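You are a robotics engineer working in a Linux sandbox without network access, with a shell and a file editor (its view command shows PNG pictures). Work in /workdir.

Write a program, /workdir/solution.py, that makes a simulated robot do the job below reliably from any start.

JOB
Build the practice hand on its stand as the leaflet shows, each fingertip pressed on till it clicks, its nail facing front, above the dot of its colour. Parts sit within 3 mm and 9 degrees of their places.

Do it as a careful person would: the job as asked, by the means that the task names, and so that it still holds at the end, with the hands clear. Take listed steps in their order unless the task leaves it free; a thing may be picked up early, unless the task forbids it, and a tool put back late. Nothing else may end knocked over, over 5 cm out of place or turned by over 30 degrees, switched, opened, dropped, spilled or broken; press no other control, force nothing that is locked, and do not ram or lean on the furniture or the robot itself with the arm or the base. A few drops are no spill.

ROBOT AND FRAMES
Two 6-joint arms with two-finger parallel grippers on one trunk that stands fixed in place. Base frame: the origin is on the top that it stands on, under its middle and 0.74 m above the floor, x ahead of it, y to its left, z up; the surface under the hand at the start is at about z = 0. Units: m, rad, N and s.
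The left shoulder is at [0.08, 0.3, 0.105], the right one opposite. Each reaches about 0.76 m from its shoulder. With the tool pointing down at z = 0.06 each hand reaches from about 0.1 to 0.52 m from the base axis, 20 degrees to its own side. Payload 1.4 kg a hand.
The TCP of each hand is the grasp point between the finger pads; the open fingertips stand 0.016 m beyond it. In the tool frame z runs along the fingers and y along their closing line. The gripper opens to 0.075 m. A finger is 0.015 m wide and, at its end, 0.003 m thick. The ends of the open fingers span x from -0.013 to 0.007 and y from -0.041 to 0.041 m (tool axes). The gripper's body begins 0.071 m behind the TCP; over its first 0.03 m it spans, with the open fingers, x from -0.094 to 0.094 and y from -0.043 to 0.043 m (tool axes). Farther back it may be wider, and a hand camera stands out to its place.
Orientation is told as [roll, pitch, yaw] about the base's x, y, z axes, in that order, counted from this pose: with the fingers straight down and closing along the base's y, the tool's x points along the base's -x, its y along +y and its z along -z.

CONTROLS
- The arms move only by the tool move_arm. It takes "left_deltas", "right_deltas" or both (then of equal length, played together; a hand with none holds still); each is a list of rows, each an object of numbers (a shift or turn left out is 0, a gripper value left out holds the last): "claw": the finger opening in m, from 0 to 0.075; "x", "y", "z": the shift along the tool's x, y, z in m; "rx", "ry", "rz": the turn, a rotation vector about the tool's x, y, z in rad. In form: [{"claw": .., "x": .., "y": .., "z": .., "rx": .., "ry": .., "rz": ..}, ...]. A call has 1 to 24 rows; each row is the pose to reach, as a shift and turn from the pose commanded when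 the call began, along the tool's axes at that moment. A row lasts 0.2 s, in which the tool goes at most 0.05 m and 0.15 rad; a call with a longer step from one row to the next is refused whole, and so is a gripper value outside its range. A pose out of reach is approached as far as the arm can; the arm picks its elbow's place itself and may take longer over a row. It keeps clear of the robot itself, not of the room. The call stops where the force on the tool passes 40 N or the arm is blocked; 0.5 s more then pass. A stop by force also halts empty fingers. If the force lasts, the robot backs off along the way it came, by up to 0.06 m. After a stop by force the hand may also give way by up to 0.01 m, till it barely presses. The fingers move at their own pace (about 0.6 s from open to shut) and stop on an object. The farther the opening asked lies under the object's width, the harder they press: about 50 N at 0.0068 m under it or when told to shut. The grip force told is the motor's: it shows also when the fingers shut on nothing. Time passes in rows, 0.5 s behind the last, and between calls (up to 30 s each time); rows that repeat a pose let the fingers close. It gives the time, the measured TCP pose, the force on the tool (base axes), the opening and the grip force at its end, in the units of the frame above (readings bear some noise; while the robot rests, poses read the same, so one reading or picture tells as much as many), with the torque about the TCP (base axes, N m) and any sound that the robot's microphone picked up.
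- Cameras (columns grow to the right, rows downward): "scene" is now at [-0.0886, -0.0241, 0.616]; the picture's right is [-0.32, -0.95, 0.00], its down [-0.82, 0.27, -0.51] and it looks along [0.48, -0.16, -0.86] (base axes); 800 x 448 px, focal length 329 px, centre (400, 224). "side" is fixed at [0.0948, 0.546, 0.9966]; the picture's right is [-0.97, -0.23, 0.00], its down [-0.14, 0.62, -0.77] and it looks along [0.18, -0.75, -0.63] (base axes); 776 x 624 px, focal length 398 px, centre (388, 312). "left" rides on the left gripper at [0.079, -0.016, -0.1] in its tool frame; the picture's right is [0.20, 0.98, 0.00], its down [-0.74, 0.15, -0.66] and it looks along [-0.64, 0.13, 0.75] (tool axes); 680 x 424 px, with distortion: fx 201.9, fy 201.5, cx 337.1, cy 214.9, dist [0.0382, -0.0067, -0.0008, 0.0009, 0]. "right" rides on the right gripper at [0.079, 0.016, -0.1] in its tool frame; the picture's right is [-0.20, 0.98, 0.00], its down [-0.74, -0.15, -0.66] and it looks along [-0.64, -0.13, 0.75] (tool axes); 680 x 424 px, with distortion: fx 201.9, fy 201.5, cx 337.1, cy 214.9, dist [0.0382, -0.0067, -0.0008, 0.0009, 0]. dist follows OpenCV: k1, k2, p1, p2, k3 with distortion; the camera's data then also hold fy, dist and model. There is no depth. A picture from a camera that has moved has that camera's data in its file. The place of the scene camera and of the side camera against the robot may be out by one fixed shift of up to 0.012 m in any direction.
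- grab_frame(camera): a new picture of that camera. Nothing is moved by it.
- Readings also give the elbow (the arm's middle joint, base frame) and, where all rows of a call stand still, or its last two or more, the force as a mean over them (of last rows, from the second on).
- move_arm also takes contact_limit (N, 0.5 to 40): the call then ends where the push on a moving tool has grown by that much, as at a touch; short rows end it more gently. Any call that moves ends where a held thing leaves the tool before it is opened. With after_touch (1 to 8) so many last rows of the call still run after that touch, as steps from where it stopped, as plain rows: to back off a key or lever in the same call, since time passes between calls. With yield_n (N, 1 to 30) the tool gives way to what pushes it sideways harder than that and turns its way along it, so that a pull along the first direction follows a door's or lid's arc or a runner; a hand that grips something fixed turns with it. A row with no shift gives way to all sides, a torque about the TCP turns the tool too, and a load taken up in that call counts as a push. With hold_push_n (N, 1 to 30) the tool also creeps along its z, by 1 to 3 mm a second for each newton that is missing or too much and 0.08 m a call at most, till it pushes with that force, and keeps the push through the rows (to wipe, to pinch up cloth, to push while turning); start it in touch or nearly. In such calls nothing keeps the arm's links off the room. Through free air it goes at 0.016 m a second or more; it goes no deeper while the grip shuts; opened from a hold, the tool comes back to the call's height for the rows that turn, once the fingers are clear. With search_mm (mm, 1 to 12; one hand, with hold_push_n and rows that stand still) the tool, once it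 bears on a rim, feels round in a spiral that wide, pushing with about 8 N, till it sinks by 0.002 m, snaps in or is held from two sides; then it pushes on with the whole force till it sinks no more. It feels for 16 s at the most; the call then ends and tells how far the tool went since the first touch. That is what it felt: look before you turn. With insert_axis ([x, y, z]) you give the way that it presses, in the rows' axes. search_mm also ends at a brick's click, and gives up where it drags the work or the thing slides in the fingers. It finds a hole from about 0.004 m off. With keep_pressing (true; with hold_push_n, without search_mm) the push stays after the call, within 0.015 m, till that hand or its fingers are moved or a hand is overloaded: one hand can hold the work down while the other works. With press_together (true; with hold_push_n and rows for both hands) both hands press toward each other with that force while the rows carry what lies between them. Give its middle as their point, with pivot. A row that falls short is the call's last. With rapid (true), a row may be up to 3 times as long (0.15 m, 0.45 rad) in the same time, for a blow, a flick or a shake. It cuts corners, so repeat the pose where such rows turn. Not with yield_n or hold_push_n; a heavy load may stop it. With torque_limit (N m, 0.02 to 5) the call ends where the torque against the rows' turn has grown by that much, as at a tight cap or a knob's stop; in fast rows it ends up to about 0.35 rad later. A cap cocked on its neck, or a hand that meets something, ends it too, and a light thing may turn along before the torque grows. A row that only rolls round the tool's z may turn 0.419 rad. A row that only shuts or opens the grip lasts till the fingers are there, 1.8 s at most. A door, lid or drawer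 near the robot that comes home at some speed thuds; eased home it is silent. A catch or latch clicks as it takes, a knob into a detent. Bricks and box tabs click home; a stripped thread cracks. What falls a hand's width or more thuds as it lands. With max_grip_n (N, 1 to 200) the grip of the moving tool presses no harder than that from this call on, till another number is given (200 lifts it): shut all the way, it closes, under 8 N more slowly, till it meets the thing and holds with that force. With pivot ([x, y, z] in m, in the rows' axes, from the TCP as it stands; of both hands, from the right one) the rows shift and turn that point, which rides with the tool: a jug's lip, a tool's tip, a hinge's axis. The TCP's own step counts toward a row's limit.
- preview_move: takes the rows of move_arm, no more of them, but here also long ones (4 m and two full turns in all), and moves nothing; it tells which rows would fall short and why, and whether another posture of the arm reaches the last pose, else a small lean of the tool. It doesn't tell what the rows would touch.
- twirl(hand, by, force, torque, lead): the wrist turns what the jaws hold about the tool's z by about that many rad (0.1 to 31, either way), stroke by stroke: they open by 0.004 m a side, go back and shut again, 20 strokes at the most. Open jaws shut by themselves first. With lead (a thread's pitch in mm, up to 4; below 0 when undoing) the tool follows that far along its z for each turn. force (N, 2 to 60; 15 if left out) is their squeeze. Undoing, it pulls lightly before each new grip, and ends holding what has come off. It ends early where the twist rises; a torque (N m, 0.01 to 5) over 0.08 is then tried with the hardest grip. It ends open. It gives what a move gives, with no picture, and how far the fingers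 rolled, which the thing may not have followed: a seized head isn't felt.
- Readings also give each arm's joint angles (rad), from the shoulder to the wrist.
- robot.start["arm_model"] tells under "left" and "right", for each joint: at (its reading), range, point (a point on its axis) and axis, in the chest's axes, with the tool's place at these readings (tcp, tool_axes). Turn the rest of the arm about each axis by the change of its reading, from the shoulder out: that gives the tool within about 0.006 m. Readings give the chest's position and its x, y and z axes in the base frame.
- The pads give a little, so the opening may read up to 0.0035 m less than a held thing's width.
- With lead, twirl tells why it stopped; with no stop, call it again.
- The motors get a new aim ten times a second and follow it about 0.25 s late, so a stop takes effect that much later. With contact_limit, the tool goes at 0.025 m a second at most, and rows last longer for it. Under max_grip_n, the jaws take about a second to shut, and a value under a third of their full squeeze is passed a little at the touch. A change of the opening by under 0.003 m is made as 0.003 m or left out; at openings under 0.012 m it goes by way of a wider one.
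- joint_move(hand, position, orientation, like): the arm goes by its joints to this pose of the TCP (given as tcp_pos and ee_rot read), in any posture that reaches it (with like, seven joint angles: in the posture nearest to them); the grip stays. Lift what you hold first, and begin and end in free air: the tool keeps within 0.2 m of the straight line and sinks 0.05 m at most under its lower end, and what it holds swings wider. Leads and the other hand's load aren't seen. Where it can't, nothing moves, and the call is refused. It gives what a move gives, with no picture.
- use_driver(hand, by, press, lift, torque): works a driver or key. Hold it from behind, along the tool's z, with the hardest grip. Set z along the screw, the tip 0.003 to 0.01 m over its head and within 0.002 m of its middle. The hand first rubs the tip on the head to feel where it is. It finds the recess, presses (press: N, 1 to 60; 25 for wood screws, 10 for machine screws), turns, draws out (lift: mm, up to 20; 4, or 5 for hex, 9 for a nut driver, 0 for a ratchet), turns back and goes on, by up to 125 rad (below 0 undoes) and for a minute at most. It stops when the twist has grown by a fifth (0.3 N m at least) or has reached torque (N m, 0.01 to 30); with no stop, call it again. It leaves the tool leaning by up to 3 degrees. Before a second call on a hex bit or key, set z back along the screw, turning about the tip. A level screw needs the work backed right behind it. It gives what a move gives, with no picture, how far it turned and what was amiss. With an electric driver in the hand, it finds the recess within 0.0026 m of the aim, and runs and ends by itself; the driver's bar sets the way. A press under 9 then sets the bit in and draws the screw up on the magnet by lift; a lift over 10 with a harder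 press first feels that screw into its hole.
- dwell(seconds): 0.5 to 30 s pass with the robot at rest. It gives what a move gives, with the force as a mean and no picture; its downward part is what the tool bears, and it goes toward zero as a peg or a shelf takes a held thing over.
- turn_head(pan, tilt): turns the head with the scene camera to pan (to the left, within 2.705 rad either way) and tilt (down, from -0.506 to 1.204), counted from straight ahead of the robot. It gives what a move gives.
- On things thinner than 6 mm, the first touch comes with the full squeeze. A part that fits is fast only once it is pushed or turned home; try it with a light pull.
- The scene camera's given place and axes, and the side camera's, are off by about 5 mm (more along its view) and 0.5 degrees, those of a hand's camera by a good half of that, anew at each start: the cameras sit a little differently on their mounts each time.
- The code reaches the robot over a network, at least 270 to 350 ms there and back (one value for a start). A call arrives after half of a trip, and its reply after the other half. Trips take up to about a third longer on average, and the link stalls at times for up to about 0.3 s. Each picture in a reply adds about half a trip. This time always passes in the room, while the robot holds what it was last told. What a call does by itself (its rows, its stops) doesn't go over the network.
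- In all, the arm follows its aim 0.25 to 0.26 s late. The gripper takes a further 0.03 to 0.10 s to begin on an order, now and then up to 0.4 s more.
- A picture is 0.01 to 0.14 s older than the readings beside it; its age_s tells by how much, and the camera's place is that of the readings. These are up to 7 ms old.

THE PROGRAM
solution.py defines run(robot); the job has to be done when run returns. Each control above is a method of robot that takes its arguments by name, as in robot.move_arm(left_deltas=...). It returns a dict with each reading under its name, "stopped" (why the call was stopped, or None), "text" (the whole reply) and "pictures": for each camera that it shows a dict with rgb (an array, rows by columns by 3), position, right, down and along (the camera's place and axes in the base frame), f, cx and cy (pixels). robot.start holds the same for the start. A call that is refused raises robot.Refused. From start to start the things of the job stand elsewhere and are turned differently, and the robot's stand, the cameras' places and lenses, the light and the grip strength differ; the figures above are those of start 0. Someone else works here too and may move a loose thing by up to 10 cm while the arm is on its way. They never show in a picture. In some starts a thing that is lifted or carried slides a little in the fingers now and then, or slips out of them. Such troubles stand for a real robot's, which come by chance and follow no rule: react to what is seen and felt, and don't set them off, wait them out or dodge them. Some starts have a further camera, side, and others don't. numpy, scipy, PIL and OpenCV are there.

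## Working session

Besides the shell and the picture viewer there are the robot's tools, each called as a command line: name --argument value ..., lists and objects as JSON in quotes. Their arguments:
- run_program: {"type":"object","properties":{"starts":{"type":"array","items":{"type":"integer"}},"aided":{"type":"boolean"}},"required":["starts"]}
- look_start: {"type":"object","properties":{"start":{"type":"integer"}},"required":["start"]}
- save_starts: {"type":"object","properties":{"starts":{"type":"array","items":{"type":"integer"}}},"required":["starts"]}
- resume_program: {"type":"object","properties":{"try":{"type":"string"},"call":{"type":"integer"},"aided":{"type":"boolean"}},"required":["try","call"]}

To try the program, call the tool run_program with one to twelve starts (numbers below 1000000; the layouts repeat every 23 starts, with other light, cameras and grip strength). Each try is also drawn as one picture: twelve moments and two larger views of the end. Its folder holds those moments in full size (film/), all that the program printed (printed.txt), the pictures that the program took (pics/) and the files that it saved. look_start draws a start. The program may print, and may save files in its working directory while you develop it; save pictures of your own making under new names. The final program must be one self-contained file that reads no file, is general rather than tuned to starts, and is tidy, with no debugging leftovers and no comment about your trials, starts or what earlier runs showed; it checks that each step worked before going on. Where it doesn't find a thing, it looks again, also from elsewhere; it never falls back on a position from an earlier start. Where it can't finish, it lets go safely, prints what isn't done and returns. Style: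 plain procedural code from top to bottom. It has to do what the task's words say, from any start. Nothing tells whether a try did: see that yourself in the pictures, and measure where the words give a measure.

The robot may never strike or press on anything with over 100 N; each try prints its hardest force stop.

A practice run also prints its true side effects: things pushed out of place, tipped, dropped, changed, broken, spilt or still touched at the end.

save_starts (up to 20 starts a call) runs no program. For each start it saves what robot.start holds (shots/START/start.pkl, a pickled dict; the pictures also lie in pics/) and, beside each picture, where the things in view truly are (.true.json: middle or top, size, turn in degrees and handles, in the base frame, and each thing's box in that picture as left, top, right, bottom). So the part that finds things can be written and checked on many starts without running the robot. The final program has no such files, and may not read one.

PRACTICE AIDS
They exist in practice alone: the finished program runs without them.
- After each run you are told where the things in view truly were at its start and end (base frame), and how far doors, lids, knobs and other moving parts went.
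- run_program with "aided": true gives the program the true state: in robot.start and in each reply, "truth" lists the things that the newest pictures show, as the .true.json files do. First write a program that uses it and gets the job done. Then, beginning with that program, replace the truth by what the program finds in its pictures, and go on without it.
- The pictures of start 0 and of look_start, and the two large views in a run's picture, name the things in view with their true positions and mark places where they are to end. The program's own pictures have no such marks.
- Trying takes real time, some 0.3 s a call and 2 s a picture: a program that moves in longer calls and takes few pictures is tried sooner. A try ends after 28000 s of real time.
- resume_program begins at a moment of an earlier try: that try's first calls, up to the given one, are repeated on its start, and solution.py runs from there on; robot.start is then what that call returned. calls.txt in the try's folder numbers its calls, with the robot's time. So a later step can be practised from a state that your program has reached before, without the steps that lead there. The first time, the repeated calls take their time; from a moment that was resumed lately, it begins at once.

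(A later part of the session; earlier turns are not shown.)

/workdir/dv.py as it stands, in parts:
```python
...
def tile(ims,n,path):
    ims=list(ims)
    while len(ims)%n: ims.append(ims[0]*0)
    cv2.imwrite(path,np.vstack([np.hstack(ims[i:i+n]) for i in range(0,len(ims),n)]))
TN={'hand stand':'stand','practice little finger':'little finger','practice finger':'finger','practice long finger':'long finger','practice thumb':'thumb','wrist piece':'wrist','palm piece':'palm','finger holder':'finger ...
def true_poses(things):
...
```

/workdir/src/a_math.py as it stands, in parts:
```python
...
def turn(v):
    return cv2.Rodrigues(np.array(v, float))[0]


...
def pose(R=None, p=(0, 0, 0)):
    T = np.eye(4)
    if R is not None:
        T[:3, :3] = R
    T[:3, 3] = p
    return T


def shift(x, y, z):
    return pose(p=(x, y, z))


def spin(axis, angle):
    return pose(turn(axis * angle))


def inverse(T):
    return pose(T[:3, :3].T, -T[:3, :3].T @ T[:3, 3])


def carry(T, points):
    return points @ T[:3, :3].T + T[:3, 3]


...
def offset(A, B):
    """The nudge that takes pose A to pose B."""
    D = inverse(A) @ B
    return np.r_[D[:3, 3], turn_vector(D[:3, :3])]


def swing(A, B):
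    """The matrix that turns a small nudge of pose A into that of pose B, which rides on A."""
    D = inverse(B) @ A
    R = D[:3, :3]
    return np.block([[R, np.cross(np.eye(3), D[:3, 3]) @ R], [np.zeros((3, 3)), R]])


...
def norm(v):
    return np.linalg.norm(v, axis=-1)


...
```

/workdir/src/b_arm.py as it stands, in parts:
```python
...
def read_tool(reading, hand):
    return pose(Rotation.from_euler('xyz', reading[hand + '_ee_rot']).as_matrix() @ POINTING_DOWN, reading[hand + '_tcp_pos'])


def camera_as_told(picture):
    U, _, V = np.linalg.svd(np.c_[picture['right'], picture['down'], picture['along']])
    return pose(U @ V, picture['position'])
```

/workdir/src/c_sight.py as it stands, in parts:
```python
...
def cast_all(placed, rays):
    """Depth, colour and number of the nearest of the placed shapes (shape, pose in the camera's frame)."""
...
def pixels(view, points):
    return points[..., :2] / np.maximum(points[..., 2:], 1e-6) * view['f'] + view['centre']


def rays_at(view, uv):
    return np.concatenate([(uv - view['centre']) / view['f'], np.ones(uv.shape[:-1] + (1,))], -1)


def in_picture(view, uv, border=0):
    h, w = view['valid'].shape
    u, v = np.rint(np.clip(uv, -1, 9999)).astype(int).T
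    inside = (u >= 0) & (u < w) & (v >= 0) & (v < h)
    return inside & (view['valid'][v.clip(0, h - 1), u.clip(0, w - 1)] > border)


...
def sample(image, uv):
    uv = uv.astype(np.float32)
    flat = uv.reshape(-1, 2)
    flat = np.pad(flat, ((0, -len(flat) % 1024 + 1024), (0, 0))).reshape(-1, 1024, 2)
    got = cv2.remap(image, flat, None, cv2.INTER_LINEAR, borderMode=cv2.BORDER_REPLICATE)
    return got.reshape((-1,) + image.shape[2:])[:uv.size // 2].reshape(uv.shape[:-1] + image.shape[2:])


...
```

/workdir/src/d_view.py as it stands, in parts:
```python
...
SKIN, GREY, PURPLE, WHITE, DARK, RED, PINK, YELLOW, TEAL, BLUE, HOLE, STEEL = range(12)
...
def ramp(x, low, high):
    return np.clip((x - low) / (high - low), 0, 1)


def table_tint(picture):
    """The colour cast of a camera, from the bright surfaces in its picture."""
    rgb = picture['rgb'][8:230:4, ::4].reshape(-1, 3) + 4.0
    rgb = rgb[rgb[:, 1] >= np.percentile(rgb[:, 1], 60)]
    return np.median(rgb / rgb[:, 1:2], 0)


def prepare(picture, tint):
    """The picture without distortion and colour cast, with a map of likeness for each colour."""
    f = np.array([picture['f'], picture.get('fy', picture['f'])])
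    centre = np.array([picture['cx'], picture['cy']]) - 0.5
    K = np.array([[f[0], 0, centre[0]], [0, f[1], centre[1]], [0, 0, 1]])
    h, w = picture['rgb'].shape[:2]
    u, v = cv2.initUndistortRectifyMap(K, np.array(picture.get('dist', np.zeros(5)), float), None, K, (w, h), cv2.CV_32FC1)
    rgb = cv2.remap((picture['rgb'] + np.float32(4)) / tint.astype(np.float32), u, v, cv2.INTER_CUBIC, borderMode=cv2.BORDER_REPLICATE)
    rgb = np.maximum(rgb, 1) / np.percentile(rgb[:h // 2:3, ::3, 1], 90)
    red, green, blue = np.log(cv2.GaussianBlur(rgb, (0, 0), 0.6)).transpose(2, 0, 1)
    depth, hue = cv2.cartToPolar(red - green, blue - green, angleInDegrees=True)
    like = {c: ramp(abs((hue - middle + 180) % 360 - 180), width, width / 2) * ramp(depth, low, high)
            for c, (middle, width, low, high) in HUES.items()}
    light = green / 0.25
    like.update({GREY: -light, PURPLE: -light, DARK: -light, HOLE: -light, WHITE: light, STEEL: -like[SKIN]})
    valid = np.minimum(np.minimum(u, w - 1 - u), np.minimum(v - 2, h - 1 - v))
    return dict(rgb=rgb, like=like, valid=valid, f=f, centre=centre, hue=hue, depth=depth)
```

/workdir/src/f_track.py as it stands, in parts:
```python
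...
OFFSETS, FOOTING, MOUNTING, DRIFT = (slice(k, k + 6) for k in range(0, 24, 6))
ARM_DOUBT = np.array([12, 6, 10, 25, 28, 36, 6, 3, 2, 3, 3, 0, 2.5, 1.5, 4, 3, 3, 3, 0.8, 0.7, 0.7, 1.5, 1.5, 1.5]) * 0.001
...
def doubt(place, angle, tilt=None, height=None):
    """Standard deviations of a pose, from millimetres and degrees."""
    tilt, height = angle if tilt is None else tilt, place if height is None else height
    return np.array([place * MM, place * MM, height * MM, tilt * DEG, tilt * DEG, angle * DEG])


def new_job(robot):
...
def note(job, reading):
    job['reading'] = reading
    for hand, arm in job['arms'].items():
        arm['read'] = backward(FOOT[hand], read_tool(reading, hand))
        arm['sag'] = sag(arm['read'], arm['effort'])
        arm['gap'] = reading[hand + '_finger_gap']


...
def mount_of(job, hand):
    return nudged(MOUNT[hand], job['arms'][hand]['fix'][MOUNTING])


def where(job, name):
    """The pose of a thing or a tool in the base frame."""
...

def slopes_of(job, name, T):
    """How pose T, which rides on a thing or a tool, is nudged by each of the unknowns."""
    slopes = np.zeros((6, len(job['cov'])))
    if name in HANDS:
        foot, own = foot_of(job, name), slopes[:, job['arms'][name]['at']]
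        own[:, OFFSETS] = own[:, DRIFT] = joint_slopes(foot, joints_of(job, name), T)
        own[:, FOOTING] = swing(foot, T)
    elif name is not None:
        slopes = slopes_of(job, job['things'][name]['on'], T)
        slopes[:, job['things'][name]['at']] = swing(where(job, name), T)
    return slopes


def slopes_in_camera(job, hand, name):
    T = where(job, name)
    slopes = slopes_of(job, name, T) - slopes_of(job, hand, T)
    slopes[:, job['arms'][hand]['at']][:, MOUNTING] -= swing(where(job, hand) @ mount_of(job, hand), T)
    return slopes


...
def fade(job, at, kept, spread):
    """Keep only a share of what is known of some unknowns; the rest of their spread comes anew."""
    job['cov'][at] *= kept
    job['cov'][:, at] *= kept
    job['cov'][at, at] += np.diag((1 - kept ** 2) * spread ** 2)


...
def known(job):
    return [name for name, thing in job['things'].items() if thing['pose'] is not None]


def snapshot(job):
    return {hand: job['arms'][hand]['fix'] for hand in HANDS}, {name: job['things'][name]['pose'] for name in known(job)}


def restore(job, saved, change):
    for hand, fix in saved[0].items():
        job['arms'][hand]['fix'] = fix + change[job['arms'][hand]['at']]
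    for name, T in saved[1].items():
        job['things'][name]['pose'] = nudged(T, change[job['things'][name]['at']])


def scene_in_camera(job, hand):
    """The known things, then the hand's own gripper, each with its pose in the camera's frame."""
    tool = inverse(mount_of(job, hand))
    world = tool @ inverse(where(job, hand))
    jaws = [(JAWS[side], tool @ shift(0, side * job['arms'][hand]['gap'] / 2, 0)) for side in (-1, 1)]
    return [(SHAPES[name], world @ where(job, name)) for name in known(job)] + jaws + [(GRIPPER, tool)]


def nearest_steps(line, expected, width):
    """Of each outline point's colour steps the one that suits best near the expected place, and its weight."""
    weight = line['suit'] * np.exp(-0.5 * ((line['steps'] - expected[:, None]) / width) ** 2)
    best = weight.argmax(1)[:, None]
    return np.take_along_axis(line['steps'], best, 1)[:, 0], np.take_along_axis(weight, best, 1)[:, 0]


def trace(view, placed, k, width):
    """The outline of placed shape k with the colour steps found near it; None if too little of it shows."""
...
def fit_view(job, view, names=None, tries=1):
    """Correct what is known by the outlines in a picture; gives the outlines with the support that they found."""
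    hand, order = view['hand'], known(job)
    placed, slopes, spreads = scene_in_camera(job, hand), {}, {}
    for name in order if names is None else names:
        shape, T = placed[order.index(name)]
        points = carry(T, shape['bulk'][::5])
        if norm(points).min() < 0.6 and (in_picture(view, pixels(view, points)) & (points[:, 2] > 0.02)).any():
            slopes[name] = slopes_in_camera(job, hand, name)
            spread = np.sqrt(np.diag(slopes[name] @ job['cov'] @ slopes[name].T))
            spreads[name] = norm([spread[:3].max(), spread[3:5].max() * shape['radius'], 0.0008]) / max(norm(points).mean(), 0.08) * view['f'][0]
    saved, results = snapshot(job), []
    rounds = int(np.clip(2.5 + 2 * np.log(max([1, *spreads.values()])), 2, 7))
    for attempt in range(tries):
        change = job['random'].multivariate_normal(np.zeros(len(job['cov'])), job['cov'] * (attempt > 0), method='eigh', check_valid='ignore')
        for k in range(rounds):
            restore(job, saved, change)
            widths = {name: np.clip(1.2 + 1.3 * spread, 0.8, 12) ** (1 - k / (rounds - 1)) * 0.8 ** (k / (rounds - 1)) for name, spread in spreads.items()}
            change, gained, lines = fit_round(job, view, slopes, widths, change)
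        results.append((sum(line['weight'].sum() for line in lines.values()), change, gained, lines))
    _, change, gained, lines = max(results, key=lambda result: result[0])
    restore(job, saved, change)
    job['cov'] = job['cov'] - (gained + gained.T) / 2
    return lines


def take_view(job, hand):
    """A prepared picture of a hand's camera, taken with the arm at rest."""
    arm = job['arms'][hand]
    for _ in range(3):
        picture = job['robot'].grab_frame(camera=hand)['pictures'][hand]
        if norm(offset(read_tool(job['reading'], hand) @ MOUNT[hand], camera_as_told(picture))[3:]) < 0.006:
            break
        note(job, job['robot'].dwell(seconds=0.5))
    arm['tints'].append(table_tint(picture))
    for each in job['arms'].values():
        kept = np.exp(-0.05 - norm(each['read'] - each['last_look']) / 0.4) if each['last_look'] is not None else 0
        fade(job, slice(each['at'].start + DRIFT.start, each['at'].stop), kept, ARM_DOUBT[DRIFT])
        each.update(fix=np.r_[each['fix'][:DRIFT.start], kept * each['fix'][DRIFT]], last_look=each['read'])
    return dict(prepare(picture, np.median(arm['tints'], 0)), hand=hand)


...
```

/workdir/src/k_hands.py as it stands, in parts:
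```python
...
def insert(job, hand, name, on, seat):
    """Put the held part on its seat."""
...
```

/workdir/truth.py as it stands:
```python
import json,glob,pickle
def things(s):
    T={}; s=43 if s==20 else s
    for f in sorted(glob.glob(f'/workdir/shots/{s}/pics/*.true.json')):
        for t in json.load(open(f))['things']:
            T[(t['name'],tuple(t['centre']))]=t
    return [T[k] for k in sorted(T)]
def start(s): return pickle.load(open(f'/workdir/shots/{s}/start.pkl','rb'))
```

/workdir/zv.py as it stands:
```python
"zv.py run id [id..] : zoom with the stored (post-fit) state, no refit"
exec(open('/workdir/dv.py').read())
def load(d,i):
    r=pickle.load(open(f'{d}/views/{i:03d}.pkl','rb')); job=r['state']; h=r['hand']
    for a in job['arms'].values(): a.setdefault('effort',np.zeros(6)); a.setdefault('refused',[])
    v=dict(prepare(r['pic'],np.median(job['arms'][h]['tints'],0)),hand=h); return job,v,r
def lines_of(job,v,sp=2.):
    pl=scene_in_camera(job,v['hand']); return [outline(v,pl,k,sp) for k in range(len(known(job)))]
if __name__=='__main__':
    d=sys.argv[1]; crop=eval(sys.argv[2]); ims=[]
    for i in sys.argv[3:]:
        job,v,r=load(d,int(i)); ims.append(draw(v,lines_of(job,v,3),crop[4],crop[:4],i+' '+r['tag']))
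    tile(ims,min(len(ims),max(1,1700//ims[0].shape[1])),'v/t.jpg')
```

```bash
cd /workdir; export OMP_NUM_THREADS=1 OPENBLAS_NUM_THREADS=1; cat > rp.py <<'E'
"replay of the saved surveys"
import sys; sys.path.insert(0,'/workdir')
exec(open('/workdir/dv.py').read())
import truth as TR
RUN={s:f'/workdir/runs/{23 if s<3 else 24 if s<13 else 26:03d}_start{43 if s==20 else s}' for s in range(23)}
class Replay:
    Refused=Exception
    def __init__(r,s): r.raw=pickle.load(open(RUN[s]+'/survey.pkl','rb')); r.start=r.raw[0]['reading']
    def grab_frame(r,camera): return dict(pictures={camera:r.now['pic']})
    def dwell(r,seconds): return r.now['reading']
    def at(r,job,k): r.now=r.raw[k]; job['arms'][r.now['hand']]['way']=r.now['way']; note(job,r.now['reading']); return r.now['hand']
E
cat > t8.py <<'E'
exec(open('/workdir/rp.py').read())
ims=[]
for s,ks in((0,(2,7,8)),(9,(3,7,8)),(5,(1,7,9)),(16,(3,7,9))):
  R=Replay(s); job=new_job(R)
  for k in ks:
    h=R.at(job,k); v=take_view(job,h); C=where(job,h)@mount_of(job,h)
    g=np.stack(np.meshgrid(np.arange(-.1,.8,.0025),np.arange(.45,-.75,-.0025)),-1); P=carry(inverse(C),np.dstack([g,g[...,0]*0+.02]))
    im=sample(v['rgb'],pixels(v,P))*(in_picture(v,pixels(v,P).reshape(-1,2)).reshape(P.shape[:2])&(P[...,2]>0))[...,None]
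    ims.append(cv2.resize((np.clip(im[...,::-1]*.85,0,1)*255).astype(np.uint8),None,fx=.77,fy=.77,interpolation=cv2.INTER_AREA))
tile(ims,6,'v/t.jpg')
E
python t8.py
```

```text
(no output)
```

View /workdir/v/t.jpg

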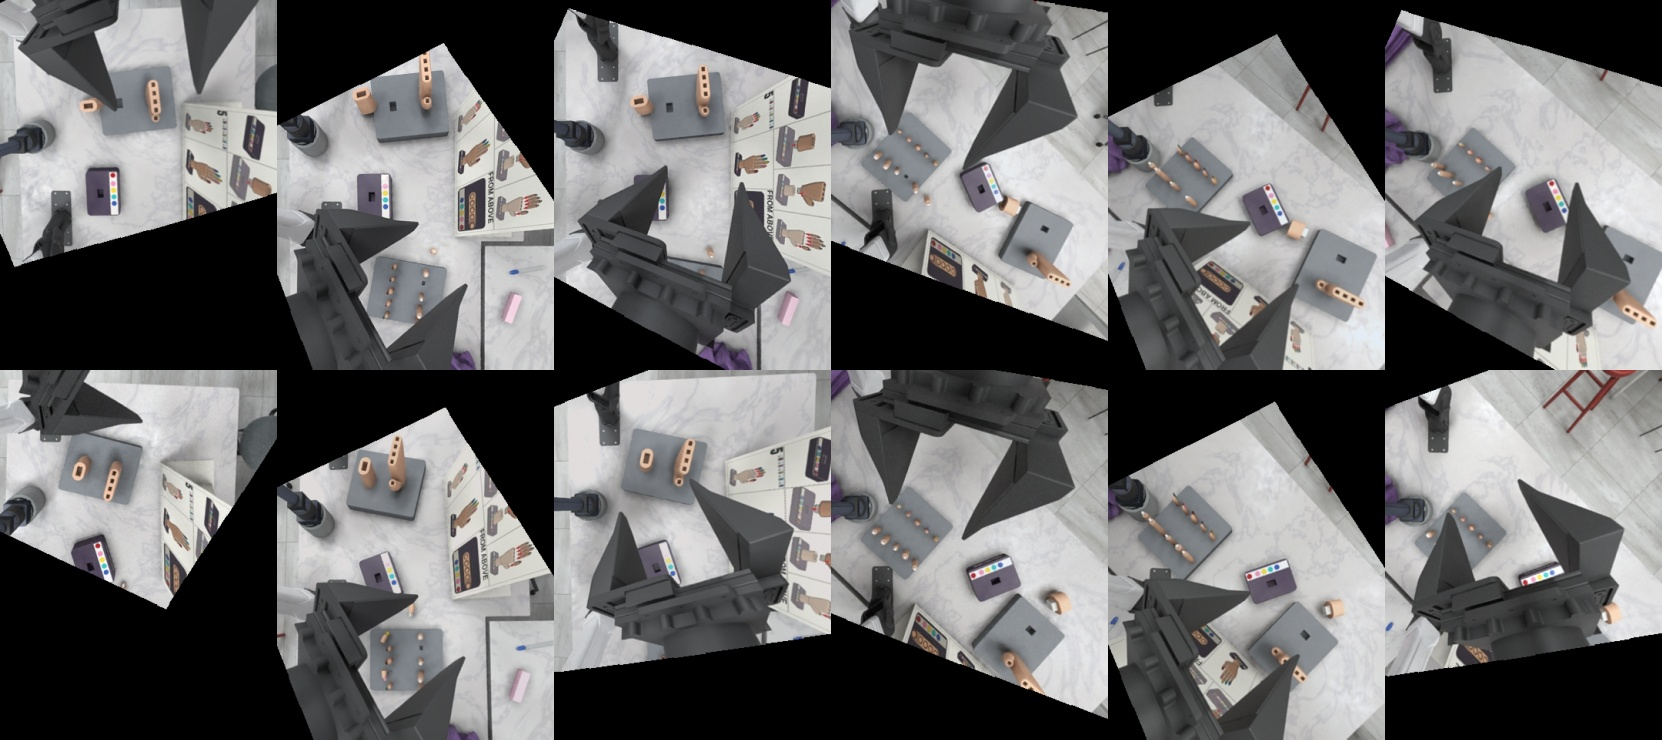

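```bash
cd /workdir; export OMP_NUM_THREADS=1 OPENBLAS_NUM_THREADS=1; python - <<'E'
s=open('src/f_track.py').read()
s=s[:s.index("def take_view(job, hand):")]+'''def correct(job, slopes, error, noise):
    """Correct what is known by one measurement."""
    gain = job['cov'] @ slopes.T @ np.linalg.inv(slopes @ job['cov'] @ slopes.T + noise)
    restore(job, snapshot(job), gain @ error)
    gained = gain @ slopes @ job['cov']
    job['cov'] = job['cov'] - (gained + gained.T) / 2


def stance(job, hand):
    return {key: job['arms'][hand][key] for key in ('read', 'sag', 'way', 'gap')}


def take_shot(job, hand):
    """A picture of a hand's camera, taken with the arm at rest, and how the arm stood."""
    for _ in range(3):
        picture = job['robot'].grab_frame(camera=hand)['pictures'][hand]
        if norm(offset(read_tool(job['reading'], hand) @ MOUNT[hand], camera_as_told(picture))[3:]) < 0.006:
            break
        note(job, job['robot'].dwell(seconds=0.5))
    job['arms'][hand]['tints'].append(table_tint(picture))
    return dict(hand=hand, picture=picture, stance=stance(job, hand))


def view_of(job, shot):
    for arm in job['arms'].values():
        kept = np.exp(-0.05 - norm(arm['read'] - arm['last_look']) / 0.4) if arm['last_look'] is not None else 0
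        fade(job, slice(arm['at'].start + DRIFT.start, arm['at'].stop), kept, ARM_DOUBT[DRIFT])
        arm.update(fix=np.r_[arm['fix'][:DRIFT.start], kept * arm['fix'][DRIFT]], last_look=arm['read'])
    hand = shot['hand']
    return dict(prepare(shot['picture'], np.median(job['arms'][hand]['tints'], 0)), hand=hand, camera=camera_of(job, hand))


def revisit(job, shots):
    """Go through earlier pictures, each with its arm as it stood then."""
    now = {hand: stance(job, hand) for hand in HANDS}
    try:
        for shot in shots:
            job['arms'][shot['hand']].update(shot['stance'])
            yield view_of(job, shot)
    finally:
        for hand in HANDS:
            job['arms'][hand].update(now[hand])


def look(job, hand, names=None, tries=1):
    view = view_of(job, take_shot(job, hand))
    fit_view(job, view, names, tries)
    return view
'''
s=s.replace('''    job['cov'] = job['cov'] - (gained + gained.T) / 2
    return lines
''','''    job['cov'] = job['cov'] - (gained + gained.T) / 2
    view.update(lines=lines, camera=camera_of(job, hand))
''')
s=s.replace('"""Correct what is known by the outlines in a picture; gives the outlines with the support that they found."""','"""Correct what is known by the outlines in a picture, and note in the view what support they found."""')
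s=s.replace('''def slopes_of(job, name, T):''','''def camera_of(job, hand):
    return where(job, hand) @ mount_of(job, hand)


def slopes_of(job, name, T):''')
s=s.replace("swing(where(job, hand) @ mount_of(job, hand), T)","swing(camera_of(job, hand), T)")
open('src/f_track.py','w').write(s)
s=open('src/d_view.py').read()
s=s.replace('''    light = green / 0.25
    like.update({GREY: -light, PURPLE: -light, DARK: -light, HOLE: -light, WHITE: light, STEEL: -like[SKIN]})
''','''    like.update(dict.fromkeys((GREY, PURPLE, DARK, HOLE), -4 * green))
    like.update({WHITE: 4 * green, STEEL: -like[SKIN]})
''')
open('src/d_view.py','w').write(s)
E
git --version >/dev/null 2>&1 && echo git; cat > src/j_plates.py <<'E'


# ---------------------------------------------------------------- maps of the table

def level_grid(middle, half, step, z):
    t = np.arange(-half, half + step / 2, step)
    return np.stack(np.broadcast_arrays(middle[0] + t, middle[1] + t[:, None], z), -1)


def add_known(job, view):
    """Note in a view how far the known things are at each pixel, and which colour they have there."""
    h, w = view['valid'].shape
    uv = np.stack(np.meshgrid(np.arange(0.5, w, 2), np.arange(0.5, h, 2)), -1)
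    depth, colour, _ = cast_all(scene_in_camera(job, view['hand']), rays_at(view, uv.reshape(-1, 2)))
    depth, colour = (cv2.resize(x.reshape(uv.shape[:2]).astype(np.float32), (w, h), interpolation=cv2.INTER_NEAREST) for x in (depth.clip(0, 9), colour))
    view.update(colour=colour, free=np.where(grown(colour == DARK, 6) | (view['valid'] < 3), np.float32(0), depth))


def grown(mask, by):
    return cv2.dilate(mask.astype(np.uint8), cv2.getStructuringElement(cv2.MORPH_ELLIPSE, (2 * by + 1,) * 2)) > 0


def seen_at(view, points, image):
    """The values of an image where points of the base frame show in a view; nan where they are hidden."""
    local = carry(inverse(view['camera']), points)
    uv = pixels(view, local).clip(-9, 9999)
    return np.where((sample(view['free'], uv) > local[..., 2] - 0.004) & (local[..., 2] > 0.02), sample(image, uv), np.float32('nan'))


def patch_mean(layer, step, x, y, a, b):
    """For each cell of a map, the mean over a patch of half sides a, b that lies at x, y from it."""
    x, y, a, b = (round(value / step) for value in (x, y, a, b))
    return cv2.warpAffine(cv2.blur(layer, (2 * a + 1, 2 * b + 1)), np.float32([[1, 0, -x], [0, 1, -y]]), layer.shape)


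def best_places(grid, layers, pattern, angles, count):
    """Slide and turn a pattern over maps on a grid; gives its best places as (score, pose)."""
    n, step, scores = len(grid), grid[0, 1, 0] - grid[0, 0, 0], []
    for angle in angles:
        M = cv2.getRotationMatrix2D(((n - 1) / 2,) * 2, angle, 1)
        score = pattern([cv2.warpAffine(layer, M, (n, n)) for layer in layers], step)
        scores.append(cv2.warpAffine(score, M, (n, n), flags=cv2.WARP_INVERSE_MAP | cv2.INTER_LINEAR))
    best, places = np.max(scores, 0), []
    for _ in range(count):
        at = np.unravel_index(best.argmax(), best.shape)
        places.append((best[at], pose(turn(EZ * DEG * angles[np.argmax([score[at] for score in scores])]), grid[at])))
        best[norm(grid - grid[at]) < 0.12] = -np.inf
    return places


# ---------------------------------------------------------------- finding the stand and the holders

def dots_pattern(layers, step):
    return np.mean([patch_mean(layer, step, x * MM, -36 * MM, 0.004, 0.004) for layer, (x, _, _) in zip(layers, SOCKETS.values())], 0)


def holder_pattern(layers, step):
    """Four straight edges that are darker on their inner side, and no bare table between them."""
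    light, shown = layers
    score = -patch_mean(ramp(light, -0.2, -0.1) * shown, step, 0, 0, 0.09, 0.11)
    for axis, out, along in ((1, 0.105, 0.11), (0, 0.125, 0.09)):
        rise = np.roll(light, -1, axis) - np.roll(light, 1, axis)
        sure = np.roll(shown, -1, axis) * np.roll(shown, 1, axis) > 0.99
        for side in (-1, 1):
            edge = np.where(sure, ramp(side * rise, 0.05, 0.15), np.float32(0.2))
            edge = cv2.dilate(edge, np.ones((1, 5) if axis else (5, 1), np.uint8))
            score += patch_mean(edge, step, *((side * out, 0, 0, along) if axis else (0, side * out, along, 0))) / 4
    return score


def sight_plates(job, view):
    """Places at which a view seems to show the stand or a holder."""
    add_known(job, view)
    grid = level_grid(view['camera'][:3, 3], 0.56, 0.004, PLATES['stand'] * MM)
    dots = [np.nan_to_num(seen_at(view, grid, view['like'][colour]), nan=0.1) for colour, _ in TIPS.values()]
    stands = best_places(grid, dots, dots_pattern, range(0, 360, 6), 2)
    grid = grid * [1, 1, 0.4]
    light = seen_at(view, grid, view['like'][WHITE] / 4)
    holders = best_places(grid, [np.nan_to_num(light), np.isfinite(light).astype(np.float32)], holder_pattern, range(0, 180, 4), 3)
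    return [dict(stand=places is stands, score=score, pose=T, local=carry(inverse(view['camera']), T[:3, 3]))
            for places in (stands, holders) for score, T in places if score > 0.45]


def agreed(sightings, name, taken):
    """The sightings of a plate's kind that agree best on one place which is not taken yet."""
    groups = []
    sightings = [each for each in sightings if each['stand'] == (name == 'stand') and all(norm(each['pose'][:2, 3] - T[:2, 3]) > 0.13 for T in taken)]
    for lead in sightings:
        fold = 1 if lead['stand'] else 2
        offsets = [offset(lead['pose'], each['pose']) for each in sightings]
        groups.append([lead] + [each for each, d in zip(sightings, offsets) if each is not lead and norm(d[:2]) < 0.06 and np.cos(fold * d[5]) > np.cos(fold * 0.22)])
    return max(groups, key=lambda group: sum(each['score'] - 0.4 for each in group) + group[0]['score'], default=[])


def backing(job, view, names):
    """For each of these things, how many points of its outline a view shows, and how many of them it bears out."""
    placed, order, counts = scene_in_camera(job, view['hand']), known(job), np.zeros((len(names), 2))
    for k, name in enumerate(names):
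        line = trace(view, placed, order.index(name), 1.2)
        if line is not None:
            counts[k] = len(line['uv']), nearest_steps(line, np.zeros(len(line['uv'])), 1.2)[1].sum()
    return counts
E
cat > t8.py <<'E'
exec(open('/workdir/rp.py').read())
for s in range(23):
    R=Replay(s); job=new_job(R); shots=[take_shot(job,R.at(job,k)) for k in range(12)]; t0=time.time()
    S=[dict(e,k=k) for k,v in enumerate(revisit(job,shots)) for e in sight_plates(job,v)]; TP=true_poses(TR.things(s)); taken=[]; o=''; used=[]
    for n in PLATES:
        g=agreed(S,n,taken); taken.append(g[0]['pose']); used+=[id(e) for e in g]
        d=min((offset(TP[m],g[0]['pose']) for m in PLATES if (m=='stand')==(n=='stand')),key=lambda d:norm(d[:2]))
        o+=' | %2.0fmm %4.0f: '%(norm(d[:2])*1e3,d[5]/DEG)+' '.join('%x:%.0f'%(e['k'],e['score']*100) for e in g)
    print(s,o,'| rest',' '.join('%s%x:%.0f'%('hs'[e['stand']],e['k'],e['score']*100) for e in S if id(e) not in used),'%.0fs'%(time.time()-t0),flush=True)
E
python t8.py
```

```text
0  | 24mm   -1: 2:83 1:75 3:58 6:77 7:73 | 23mm -176: 1:93 0:90 2:84 3:50 4:56 7:72 8:91 9:80 | 15mm  180: a:99 3:61 6:87 7:49 b:82 | rest h0:52 h1:52 h2:60 s3:70 h3:49 h4:48 h4:46 s6:71 h6:86 h6:64 s7:58 h7:48 sa:61 hb:79 6s
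1  |  9mm    2: 2:86 0:84 1:74 3:54 7:72 8:83 9:80 | 20mm -177: 2:100 1:72 3:94 6:89 7:73 8:64 a:55 | 389mm  -97: 6:88 3:61 b:82 | rest h0:70 h0:52 h0:50 h1:69 h1:68 s2:49 h2:49 h2:46 h3:58 h4:69 h4:52 h5:45 h6:61 h7:62 h7:56 s8:47 h8:60 h8:46 h9:85 h9:62 h9:49 ha:69 ha:65 hb:59 hb:50 7s
2  |  3mm   -2: 7:80 2:60 3:71 6:79 8:77 a:76 | 34mm   -3: 2:87 1:91 3:90 6:64 7:83 8:68 9:67 |  6mm   -2: 7:86 6:74 a:68 | rest h0:54 h0:47 s1:46 h1:69 h1:69 h2:79 h2:78 h3:80 h3:68 h5:64 h5:58 h5:49 h6:48 h7:56 h8:69 h8:64 h9:80 h9:53 sa:66 hb:57 hb:49 hb:49 7s
3  | 20mm   -3: 6:77 2:72 3:66 7:73 8:50 | 17mm  178: 0:97 1:93 2:85 4:55 7:80 8:93 9:83 |  8mm -178: a:99 3:58 6:85 7:49 b:81 | rest h0:48 h1:49 h2:57 h2:48 s3:62 h3:52 h3:47 h4:52 h4:45 h5:45 s6:67 h6:83 h6:67 s7:48 h7:50 h9:47 sa:47 hb:77 7s
4  | 15mm   -0: 6:73 2:69 3:48 8:61 | 41mm -177: 1:95 0:84 2:82 4:50 7:77 8:96 | 29mm -178: a:99 3:71 6:85 b:77 | rest h0:52 h0:47 h1:51 h2:67 h2:50 h3:51 h4:61 h5:45 s6:56 h6:82 h6:50 s7:48 h7:54 h7:47 h9:82 sa:48 ha:49 ha:46 hb:78 7s
5  | 31mm   -1: 1:70 2:72 3:51 6:49 | 24mm  179: 8:97 0:88 1:80 2:77 7:93 9:82 | 19mm -178: a:98 3:71 6:84 b:77 | rest h0:58 h0:50 h1:52 h2:58 s3:53 h3:55 h3:50 h4:70 h4:47 h4:46 h5:46 s6:50 h6:82 h6:50 h7:54 h7:46 h9:52 hb:78 7s
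6  |  9mm   -3: 2:78 3:72 6:69 7:62 8:69 | 13mm -179: 1:95 0:88 2:78 7:82 8:87 9:82 |  4mm -178: a:98 3:61 6:81 b:75 | rest h0:54 h0:46 h1:49 h1:49 h2:47 s3:53 h3:49 h3:45 h4:63 s6:56 h6:83 h6:64 h7:52 h7:49 hb:77 7s
7  | 21mm   -3: 6:72 3:67 7:52 8:70 a:47 | 35mm   -3: 2:87 0:57 1:87 3:81 7:77 8:65 9:71 | 23mm   -1: 6:92 7:83 a:86 b:50 | rest h0:49 h0:46 h1:70 h1:61 h2:76 h2:67 s3:62 h3:79 h3:65 h5:59 h5:52 h6:52 h6:51 h7:54 h8:64 h8:61 h9:79 h9:51 sa:58 hb:57 hb:50 7s
8  |  8mm    3: a:78 1:56 2:70 3:69 6:47 7:74 8:57 | 19mm    1: 8:69 1:91 2:81 3:81 6:68 7:78 | 22mm    0: a:87 6:80 7:84 | rest h0:50 h0:46 s1:46 h1:67 h1:65 h2:74 h2:70 s3:57 h3:79 h3:69 h5:59 h5:57 h6:55 h7:61 h8:70 h8:62 h9:78 h9:64 h9:53 sa:52 hb:58 hb:50 hb:47 6s
9  | 22mm    2: 2:75 6:60 7:69 8:66 a:66 | 28mm    5: 2:91 1:65 3:84 6:66 7:73 8:66 9:66 | 28mm    5: 6:93 7:90 a:85 | rest h0:54 h0:48 h0:47 h1:59 h1:51 h2:67 h2:51 h3:76 h3:75 h5:60 h5:57 h5:53 h6:52 h7:59 h8:69 h8:61 h9:81 h9:46 sa:51 hb:57 hb:45 7s
10  | 23mm   -5: 3:76 1:68 2:67 6:57 7:47 | 25mm  178: 3:92 2:51 6:75 7:60 a:78 | 17mm -179: 1:71 0:85 2:58 4:67 8:65 | rest h0:55 h0:52 h1:61 h1:50 h2:51 s3:55 h3:81 h3:57 h4:62 h6:86 h6:73 h7:61 h7:51 h8:46 h9:78 h9:53 ha:67 hb:83 hb:47 7s
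11  | 17mm   -2: 8:74 0:70 1:71 2:72 3:61 7:46 9:69 | 31mm  178: 3:94 1:74 2:82 6:76 7:74 8:60 a:57 | 31mm -179: 9:94 0:67 1:72 4:68 8:62 | rest h0:58 h0:50 h1:58 h2:48 h2:46 h3:60 h4:54 h4:45 h6:86 h6:64 h7:65 h7:53 s8:47 h8:47 h9:63 h9:58 ha:69 ha:63 hb:77 hb:59 hb:50 6s
12  | 20mm    0: 7:68 6:72 8:63 a:71 | 26mm   -3: 2:84 1:89 3:83 7:82 8:60 9:52 | 49mm    3: 6:94 7:84 b:48 | rest h0:50 h0:45 h1:68 h1:67 h2:75 h2:69 h3:77 h3:67 h5:61 h5:48 h5:46 h6:54 h6:53 h7:52 h8:65 h8:57 h9:80 h9:54 sa:62 ha:68 hb:52 hb:48 7s
13  |  6mm   -2: 6:85 2:79 3:78 7:70 | 14mm  180: 1:92 0:89 2:80 4:45 7:76 8:91 9:81 |  7mm -179: 6:83 3:72 7:54 a:99 b:75 | rest h0:52 h0:47 h1:53 h2:69 h3:53 h3:48 h4:78 s6:45 h6:88 h6:64 h7:50 hb:79 7s
14  |  9mm   -1: 2:79 3:73 6:74 7:61 8:72 |  3mm   -1: 2:87 1:74 3:85 6:58 7:84 8:67 9:71 |  6mm   -1: 7:79 6:74 a:68 | rest h0:48 h0:47 h1:62 h1:57 h2:67 h2:62 s3:48 h3:78 h3:67 h5:60 h5:56 h6:54 h7:54 h8:63 h8:61 h9:79 h9:56 sa:53 hb:71 hb:62 hb:54 8s
15  | 34mm    1: 6:81 2:50 3:74 8:76 a:62 |  9mm   -7: 2:90 1:87 3:88 7:75 8:65 9:56 | 16mm    6: 7:80 6:92 a:73 b:52 | rest h0:47 h0:47 h1:69 h1:62 h2:70 h2:65 s3:51 h3:80 h3:69 h5:63 h5:59 h5:45 h6:57 h6:46 h7:56 h8:65 h8:60 h9:83 h9:51 sa:69 ha:45 hb:60 hb:57 7s
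16  | 15mm   -3: 6:79 2:75 3:66 7:75 8:70 a:74 | 13mm   -1: 2:87 1:73 3:83 7:82 8:66 9:72 | 11mm    3: 6:92 3:73 7:84 a:86 b:55 | rest h1:63 h1:58 h2:71 h2:60 s3:55 h3:80 h5:60 h5:55 h6:59 h6:53 h7:56 h8:66 h8:60 h9:78 h9:53 sa:57 hb:70 hb:52 7s
17  | 11mm    0: 7:73 2:69 3:50 6:70 8:63 a:68 | 18mm    1: 2:86 3:81 7:81 8:67 9:69 | 19mm   -3: 6:89 7:80 a:77 b:55 | rest h0:45 h1:73 h1:62 h1:55 h2:68 h2:66 h3:81 h3:67 h5:61 h5:57 h5:48 h6:65 h6:52 h7:53 h8:62 h8:59 h9:78 h9:52 sa:58 hb:56 hb:52 7s
18  | 15mm   -3: 6:93 2:76 7:86 8:67 a:87 | 31mm   -3: 1:92 2:88 3:86 6:66 7:82 8:68 9:69 | 21mm   -1: 6:85 7:82 a:73 | rest h0:45 h1:68 h1:63 h2:71 h2:68 h3:78 h3:69 h5:60 h5:54 h5:47 h6:46 h7:58 h8:68 h8:62 h9:78 h9:55 sa:49 hb:62 hb:60 hb:51 7s
19  | 14mm    1: 2:67 6:65 7:59 a:61 | 36mm  178: a:99 3:69 6:82 7:55 b:72 | 21mm  178: 9:82 0:90 1:85 2:76 7:56 | rest h0:67 h0:51 h1:56 h1:47 h2:57 h3:48 h3:45 h4:58 s6:45 h6:81 h6:66 h7:55 h8:81 h8:52 ha:70 hb:78 7s
20  | 12mm   -6: a:73 3:61 6:72 7:70 8:66 | 13mm   -3: 3:89 1:88 2:84 7:83 8:67 9:73 | 23mm   -3: 6:90 7:82 a:80 | rest h0:46 h1:68 h1:66 h2:71 h2:60 h3:79 h3:63 h5:60 h5:56 h5:46 h6:72 h6:55 h7:45 h8:58 h8:46 h9:74 h9:52 sa:56 hb:61 hb:59 hb:53 7s
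21  | 19mm   -1: 2:73 1:73 3:69 7:70 8:49 a:53 | 20mm   -7: 1:86 2:84 3:85 6:66 7:75 8:68 9:59 | 30mm   -3: 6:95 7:76 | rest h0:47 h1:67 h1:66 h2:70 h2:58 h3:79 h3:64 h5:60 h5:51 h5:47 h6:50 h7:58 h8:69 h8:62 h9:82 h9:60 sa:68 ha:65 ha:53 hb:69 hb:54 hb:53 6s
22  | 21mm   -1: 2:71 1:63 3:74 6:63 7:54 8:56 | 32mm   -3: 2:88 0:55 1:92 3:85 8:69 9:70 | 18mm   -6: a:92 6:82 7:86 b:66 | rest h0:51 h0:49 h1:66 h1:64 h2:73 h2:54 s3:56 h3:79 h3:57 h5:60 h5:53 h6:68 h6:54 h7:80 h7:59 h8:58 h8:56 h9:71 h9:56 hb:55 hb:54 7s
```

```bash
cd /workdir; export OMP_NUM_THREADS=1 OPENBLAS_NUM_THREADS=1; python - <<'E'
s=open('src/j_plates.py').read()
s=s.replace('''    """Four straight edges that are darker on their inner side, and no bare table between them."""
    light, shown = layers
    score = -patch_mean(ramp(light, -0.2, -0.1) * shown, step, 0, 0, 0.09, 0.11)
''','''    """Four straight edges that are darker on their inner side, and nothing but grey and skin between them."""
    light, shown, foreign = layers
    score = -1.5 * patch_mean(foreign, step, 0, 0, 0.09, 0.11)
''')
s=s.replace('''        rise = np.roll(light, -1, axis) - np.roll(light, 1, axis)
''','''        rise, askew = (np.roll(light, -1, k) - np.roll(light, 1, k) for k in (axis, 1 - axis))
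''')
s=s.replace("ramp(side * rise, 0.05, 0.15)","ramp(side * rise - 2 * abs(askew), 0.02, 0.1)")
s=s.replace('''    light = seen_at(view, grid, view['like'][WHITE] / 4)
    holders = best_places(grid, [np.nan_to_num(light), np.isfinite(light).astype(np.float32)], holder_pattern, range(0, 180, 4), 3)
''','''    light = view['like'][WHITE] / 4
    foreign = np.max([ramp(light, -0.2, -0.1), ramp(light, -1.0, -1.2), ramp(view['depth'], 0.15, 0.25)], 0) * ~grown(view['like'][SKIN] > 0.3, 1)
    layers = [np.nan_to_num(seen_at(view, grid, image)) for image in (light, np.ones_like(light), foreign)]
    holders = best_places(grid, layers, holder_pattern, range(0, 180, 4), 3)
''')
open('src/j_plates.py','w').write(s)
E
sed -i 's/for s in range(23):/for s in eval(sys.argv[1]):/' t8.py; (python t8.py "[0,1,2,4,5,8]" > v/a.txt & python t8.py "[10,11,12,14,19,21,22]" > v/b.txt; wait); cat v/a.txt v/b.txt | cut -d'|' -f3-
```

```text
 23mm -176: 1:87 0:78 2:83 4:60 7:59 8:84 9:73 |  9mm  180: a:95 3:54 6:84 7:48 b:79 | rest h0:53 h0:49 h1:48 h2:52 s3:70 h4:47 h5:47 s6:71 s7:58 sa:61 8s
 23mm  179: 2:95 1:69 3:90 6:84 7:70 8:61 a:56 |  2mm -180: 1:68 0:66 2:47 4:65 8:56 | rest h0:51 h1:53 s2:49 h4:48 h7:48 s8:47 h9:80 hb:46 8s
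 33mm   -3: 2:72 1:73 3:80 6:58 7:74 8:62 9:65 | 10mm   -2: 7:87 6:71 a:68 | rest s1:46 sa:66 hb:50 hb:45 8s
 15mm  179: 7:67 0:73 1:92 2:83 4:49 8:91 9:78 | 25mm -178: a:93 3:68 6:81 b:74 | rest h0:57 h1:48 h2:52 h3:47 h4:49 s6:56 s7:48 h7:50 sa:48 7s
 20mm -177: 8:96 0:83 1:83 2:76 7:89 9:84 | 16mm -178: a:95 3:66 6:82 b:75 | rest h0:57 h1:46 h2:49 s3:53 h3:51 h4:58 s6:50 h7:49 8s
 19mm    1: 8:65 1:70 2:70 3:74 6:64 7:73 9:60 | 17mm    0: a:81 6:71 7:78 | rest s1:46 s3:57 h8:53 sa:52 hb:57 8s
 19mm -175: 0:75 1:67 2:53 4:64 8:60 9:73 | 20mm  178: 3:83 2:48 6:67 7:57 a:74 | rest h0:52 h0:52 h1:52 h1:47 s3:55 h4:51 h5:46 h7:52 ha:57 9s
 31mm  178: 3:85 1:63 2:74 6:68 7:65 8:52 a:50 | 31mm -179: 9:86 0:62 1:70 4:67 8:52 | rest h0:60 h0:45 h1:48 h2:47 h4:49 h7:48 s8:47 h9:47 hb:51 8s
 22mm   -3: 2:73 1:72 3:72 7:73 8:55 9:51 | 42mm   -1: 6:92 7:84 b:46 | rest h3:53 h6:46 h7:46 sa:62 ha:69 hb:50 8s
 16mm   -1: 7:78 1:63 2:78 3:77 8:61 9:69 |  8mm   -5: 7:73 6:66 a:65 | rest s3:48 h6:51 sa:53 hb:64 hb:60 7s
 15mm -178: 1:86 0:83 2:77 9:83 | 32mm  178: a:89 3:63 6:78 7:52 b:67 | rest h0:52 h1:46 h2:56 h3:48 h4:52 h5:45 s6:45 h7:54 h7:49 h8:76 ha:65 8s
 17mm   -3: 3:81 1:70 2:76 6:59 7:69 8:64 9:59 | 26mm    1: 6:94 7:74 b:65 | rest h3:50 sa:68 ha:61 8s
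 19mm   -6: a:94 6:85 7:85 b:63 | 33mm    1: 2:78 0:47 1:77 3:77 8:64 9:63 | rest s3:56 h6:60 h7:71 h7:47 hb:54 7s
```

```bash
cd /workdir; export OMP_NUM_THREADS=1 OPENBLAS_NUM_THREADS=1; python - <<'E'
s=open('src/j_plates.py').read()
s=s.replace("norm(d[:2]) < 0.06 and np.cos(fold * d[5]) > np.cos(fold * 0.22)","norm(d[:2]) < 0.085 and np.cos(fold * d[5]) > np.cos(fold * 0.3)")
s+='''

def fit_all(job, shots, names=None):
    for view in revisit(job, shots):
        fit_view(job, view, names)


def find_plates(job, shots, names):
    """Find these plates in the pictures, and set the arms' cameras right by them."""
    sightings = [dict(each, shot=k) for k, view in enumerate(revisit(job, shots)) for each in sight_plates(job, view)]
    found = []
    for name in names:
        group = agreed(sightings, name, [where(job, other) for other in known(job) if other in PLATES])
        if len(group) > 1:
            put(job, name, None, pose(group[0]['pose'][:3, :3], [*group[0]['pose'][:2, 3], PLATES[name] * MM]), doubt(40, 6, 0.05, 0.1))
            found += [dict(each, name=name) for each in group]
    for k, view in enumerate(revisit(job, shots)):
        for each in [each for each in found if each['shot'] == k]:
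            T = inverse(camera_of(job, view['hand'])) @ where(job, each['name'])
            noise = 0.007 ** 2 * np.eye(3) + 0.01 * np.outer(each['local'], each['local'])
            correct(job, T[:3, :3] @ slopes_in_camera(job, view['hand'], each['name'])[:3], each['local'] - T[:3, 3], noise)
    fit_all(job, shots)


def tell_holders(job, shots):
    """The holders look alike, and the same when turned round: the parts that they keep tell which is which."""
    holders = [name for name in PLATES if name != 'stand']
    places = [where(job, name) @ shift(0, 0, -PLATES[name] * MM) for name in holders]
    ways = [(order, half) for order in (1, -1) for half in (0, np.pi)]
    counts = np.zeros((len(ways), len(STORES), 2))
    for name, (on, T) in STORES.items():
        put(job, name, on, T, IN_SOCKET)

    def try_out(name, order, half):
        return places[::order][holders.index(name)] @ spin(EZ, half) @ shift(0, 0, PLATES[name] * MM)

    for view in revisit(job, shots):
        for k, way in enumerate(ways):
            for name in holders:
                job['things'][name]['pose'] = try_out(name, *way)
            counts[k] += backing(job, view, list(STORES))
    merit = np.maximum(counts[..., 1] / (counts[..., 0] + 10) - 0.2, 0)
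    merit = np.array([merit[:, [on == name for on, _ in STORES.values()]].sum(1) for name in holders]).reshape(2, 2, 2)
    order = merit.max(2).sum(0).argmax()
    for k, name in enumerate(holders):
        put(job, name, None, try_out(name, *ways[2 * order + merit[k, order].argmax()]), doubt(4, 1, 0.05, 0.1))
    return merit
'''
open('src/j_plates.py','w').write(s)
E
cat > t8.py <<'E'
exec(open('/workdir/rp.py').read())
os.makedirs('st',exist_ok=True)
for s in eval(sys.argv[1]):
    R=Replay(s); job=new_job(R); shots=[take_shot(job,R.at(job,k)) for k in range(12)]; t0=time.time()
    find_plates(job,shots,list(PLATES)); m=tell_holders(job,shots); fit_all(job,shots); TP=true_poses(TR.things(s))
    c=sum(backing(job,v,known(job)) for v in revisit(job,shots)); sup=c[:,1]/(c[:,0]+10)
    def there(n):
        on,S=STORES[n]; return n in TP and norm((TP[on]@S)[:3,3]-TP[n][:3,3])<.004
    print(s,' '.join('%.0f/%.1f'%(norm(d[:2])*1e3,d[5]/DEG) for d in [offset(TP[n],where(job,n)) for n in PLATES]),'|',' '.join('%.1f'%x for x in m.ravel()),'|',' '.join('%s%.0f'%('' if n in PLATES or there(n) else '*',100*x) for n,x in zip(known(job),sup)),'%.0fs'%(time.time()-t0),flush=True)
    job.pop('robot'); pickle.dump((job,shots),open(f'st/{s}.pkl','wb'))
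E
(python t8.py "range(12)" > v/a.txt & python t8.py "range(12,23)" > v/b.txt; wait); cat v/a.txt v/b.txt
```

```text
0 3/0.1 3/0.2 3/-0.3 | 0.0 0.0 2.2 3.8 0.0 0.0 0.1 0.2 | 84 79 74 *1 53 *1 64 69 66 64 66 62 61 63 64 12s
1 5/-0.4 8/-0.4 5/2.9 | 1.9 3.9 0.0 0.0 0.0 0.8 0.0 0.0 | 81 85 35 84 79 *4 63 68 68 59 65 61 66 62 66 12s
2 5/-0.2 4/0.0 5/1.0 | 3.7 1.3 0.0 0.0 0.6 0.0 0.0 0.0 | 87 77 72 75 69 *2 61 69 68 64 63 61 57 61 56 11s
3 3/-0.1 4/-0.3 3/2.0 | 0.0 0.0 1.8 3.1 0.0 0.0 0.1 0.8 | 81 83 57 81 74 *1 64 69 65 62 67 73 *0 *0 65 11s
4 3/-1.5 4/-1.0 10/-1.4 | 0.0 0.0 1.9 3.3 0.0 0.0 0.0 0.2 | 84 82 43 *1 80 *1 59 68 63 62 65 66 *2 57 66 12s
5 4/-1.2 7/-1.0 6/-0.9 | 0.0 0.0 1.8 2.9 0.0 0.0 0.0 0.8 | 85 87 78 82 50 *1 59 68 59 60 63 *0 *1 62 67 12s
6 3/-0.6 1/-0.4 5/-0.3 | 0.0 0.0 1.8 3.0 0.0 0.0 0.0 0.8 | 82 84 77 80 49 *1 60 63 59 60 53 *1 60 60 62 12s
7 7/0.4 4/0.5 11/1.2 | 0.0 0.0 2.7 1.1 0.0 0.0 0.4 0.0 | 82 68 71 78 33 *2 61 64 66 63 64 60 60 55 55 11s
8 10/-0.6 8/-0.6 13/-0.6 | 2.2 0.7 0.0 0.0 0.0 0.0 0.0 0.0 | 87 72 77 *0 *1 *2 58 67 67 64 65 61 55 59 54 12s
9 5/0.1 5/-0.2 7/-0.1 | 2.6 1.1 0.0 0.0 0.1 0.0 0.0 0.0 | 70 67 36 *1 62 *2 52 61 64 55 53 51 49 48 52 11s
10 7/-0.7 10/-0.7 6/-0.7 | 0.0 0.0 1.9 3.2 0.0 0.0 0.0 0.6 | 79 81 69 78 *2 *1 61 64 63 51 62 *1 62 65 65 10s
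11 6/-0.4 7/-0.1 8/0.3 | 1.6 3.4 0.0 0.0 0.0 0.1 0.0 0.0 | 81 75 30 *0 83 *3 62 66 65 56 64 64 64 *0 63 11s
12 17/1.2 11/1.2 24/1.9 | 2.4 0.8 0.0 0.0 0.6 0.1 0.0 0.0 | 77 75 84 68 63 *1 62 68 70 65 62 58 57 58 54 12s
13 8/-1.2 5/-0.7 10/-0.9 | 0.0 0.0 1.7 3.1 0.0 0.0 0.0 0.8 | 81 87 79 80 54 *1 60 69 60 56 55 60 *0 61 63 12s
14 2/-0.5 2/-0.4 1/0.1 | 3.5 1.4 0.0 0.0 0.0 0.0 0.0 0.0 | 85 78 71 *0 *2 *2 65 69 68 65 67 65 60 *5 58 11s
15 8/0.7 8/0.2 16/0.3 | 3.8 1.4 0.0 0.0 0.1 0.0 0.0 0.0 | 86 81 24 *0 74 *2 64 71 70 64 64 62 61 60 58 12s
16 7/-0.4 6/0.6 15/0.2 | 0.0 0.0 3.1 1.3 0.0 0.0 0.0 0.0 | 82 73 26 *0 78 62 62 65 69 63 60 59 57 59 61 11s
17 10/0.5 8/0.3 12/1.3 | 0.0 0.0 2.8 1.3 0.0 0.0 0.6 0.0 | 82 76 73 69 64 *1 61 68 64 64 63 60 *0 62 *2 11s
18 1/0.4 1/0.0 6/4.7 | 3.3 1.2 0.0 0.0 0.7 0.0 0.0 0.0 | 83 77 39 77 80 *2 63 71 67 65 *5 59 56 59 52 11s
19 6/-0.4 6/-0.5 8/-0.7 | 0.0 0.0 2.0 3.6 0.0 0.0 0.0 0.8 | 81 73 79 82 46 *1 56 63 58 60 61 68 58 *65 62 11s
20 5/0.6 4/0.3 7/0.6 | 4.0 1.4 0.0 0.0 0.5 0.0 0.0 0.0 | 87 78 77 73 *1 *1 65 72 67 64 65 62 61 61 61 11s
21 4/0.5 4/0.5 6/0.5 | 3.8 1.3 0.1 0.0 0.6 0.1 0.0 0.0 | 83 78 87 62 44 *2 62 73 69 64 66 60 58 61 60 10s
22 5/-0.1 3/0.8 6/0.7 | 0.0 0.0 2.2 1.0 0.0 0.0 0.8 0.0 | 83 68 74 83 34 *1 56 62 62 59 57 55 56 *2 54 10s
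```

```bash
cd /workdir; export OMP_NUM_THREADS=1 OPENBLAS_NUM_THREADS=1; cat > t9.py <<'E'
exec(open('/workdir/rp.py').read())
for s in (0,3,5,6,19,21,22):
    job,shots=pickle.load(open(f'st/{s}.pkl','rb'))
    put(job,'palm','palm holder',shift(-.007,.05,.004),doubt(6,1.5,1,1)); put(job,'wrist','palm holder',STORES['wrist'][1],doubt(1.5,1.5,1,1))
    fit_all(job,shots); fit_all(job,shots); c=sum(backing(job,v,['palm holder','palm','wrist']) for v in revisit(job,shots))
    print(s,(offset(np.eye(4),job['things']['palm']['pose'])*1e3).round(1),(offset(np.eye(4),job['things']['wrist']['pose'])*1e3).round(1),(c[:,1]/c[:,0]).round(2))
E
python t9.py; python cv.py runs/024_start5 s420 "'finger holder',(-58,-58,3),40" $(grep -n "look.* tip" runs/024_start5/log.txt | awk '{print $3}' | head -8 | tr '\n' ' ')
```

```text
0 [-12.3  49.6   4.    0.6  -0.8   0.5] [ -0. -55.  -0.   0.  -0.   0.] [0.78 0.85 0.01]
3 [-10.9  49.4   4.1  -1.7   0.2  -6.5] [  0.  -55.    0.3  -1.9  -4.1 -18. ] [0.78 0.85 0.82]
5 [-12.2  49.8   3.9  -0.1  -0.2  -0.1] [ -0.3 -54.9   0.3   0.8   2.8   6.8] [0.84 0.85 0.83]
6 [-12.2  49.9   3.9   2.    0.9   0.6] [ -0.5 -55.    0.4  -0.7   5.8  -9.4] [0.82 0.84 0.82]
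19 [-12.6  49.9   4.1  -2.7   2.6   2.3] [ -0.2 -54.8   0.4  -0.7  -3.8   2.6] [0.83 0.82 0.83]
21 [-11.7  49.7   4.4   2.5  -2.   -1.4] [  0.3 -55.    0.7   3.    0.6  18.8] [0.91 0.76 0.63]
22 [-12.5  49.9   3.7   9.5  -8.3  -2.6] [ -0.6 -55.2   0.3   6.2  -4.6   1.6] [0.77 0.75 0.83]
```

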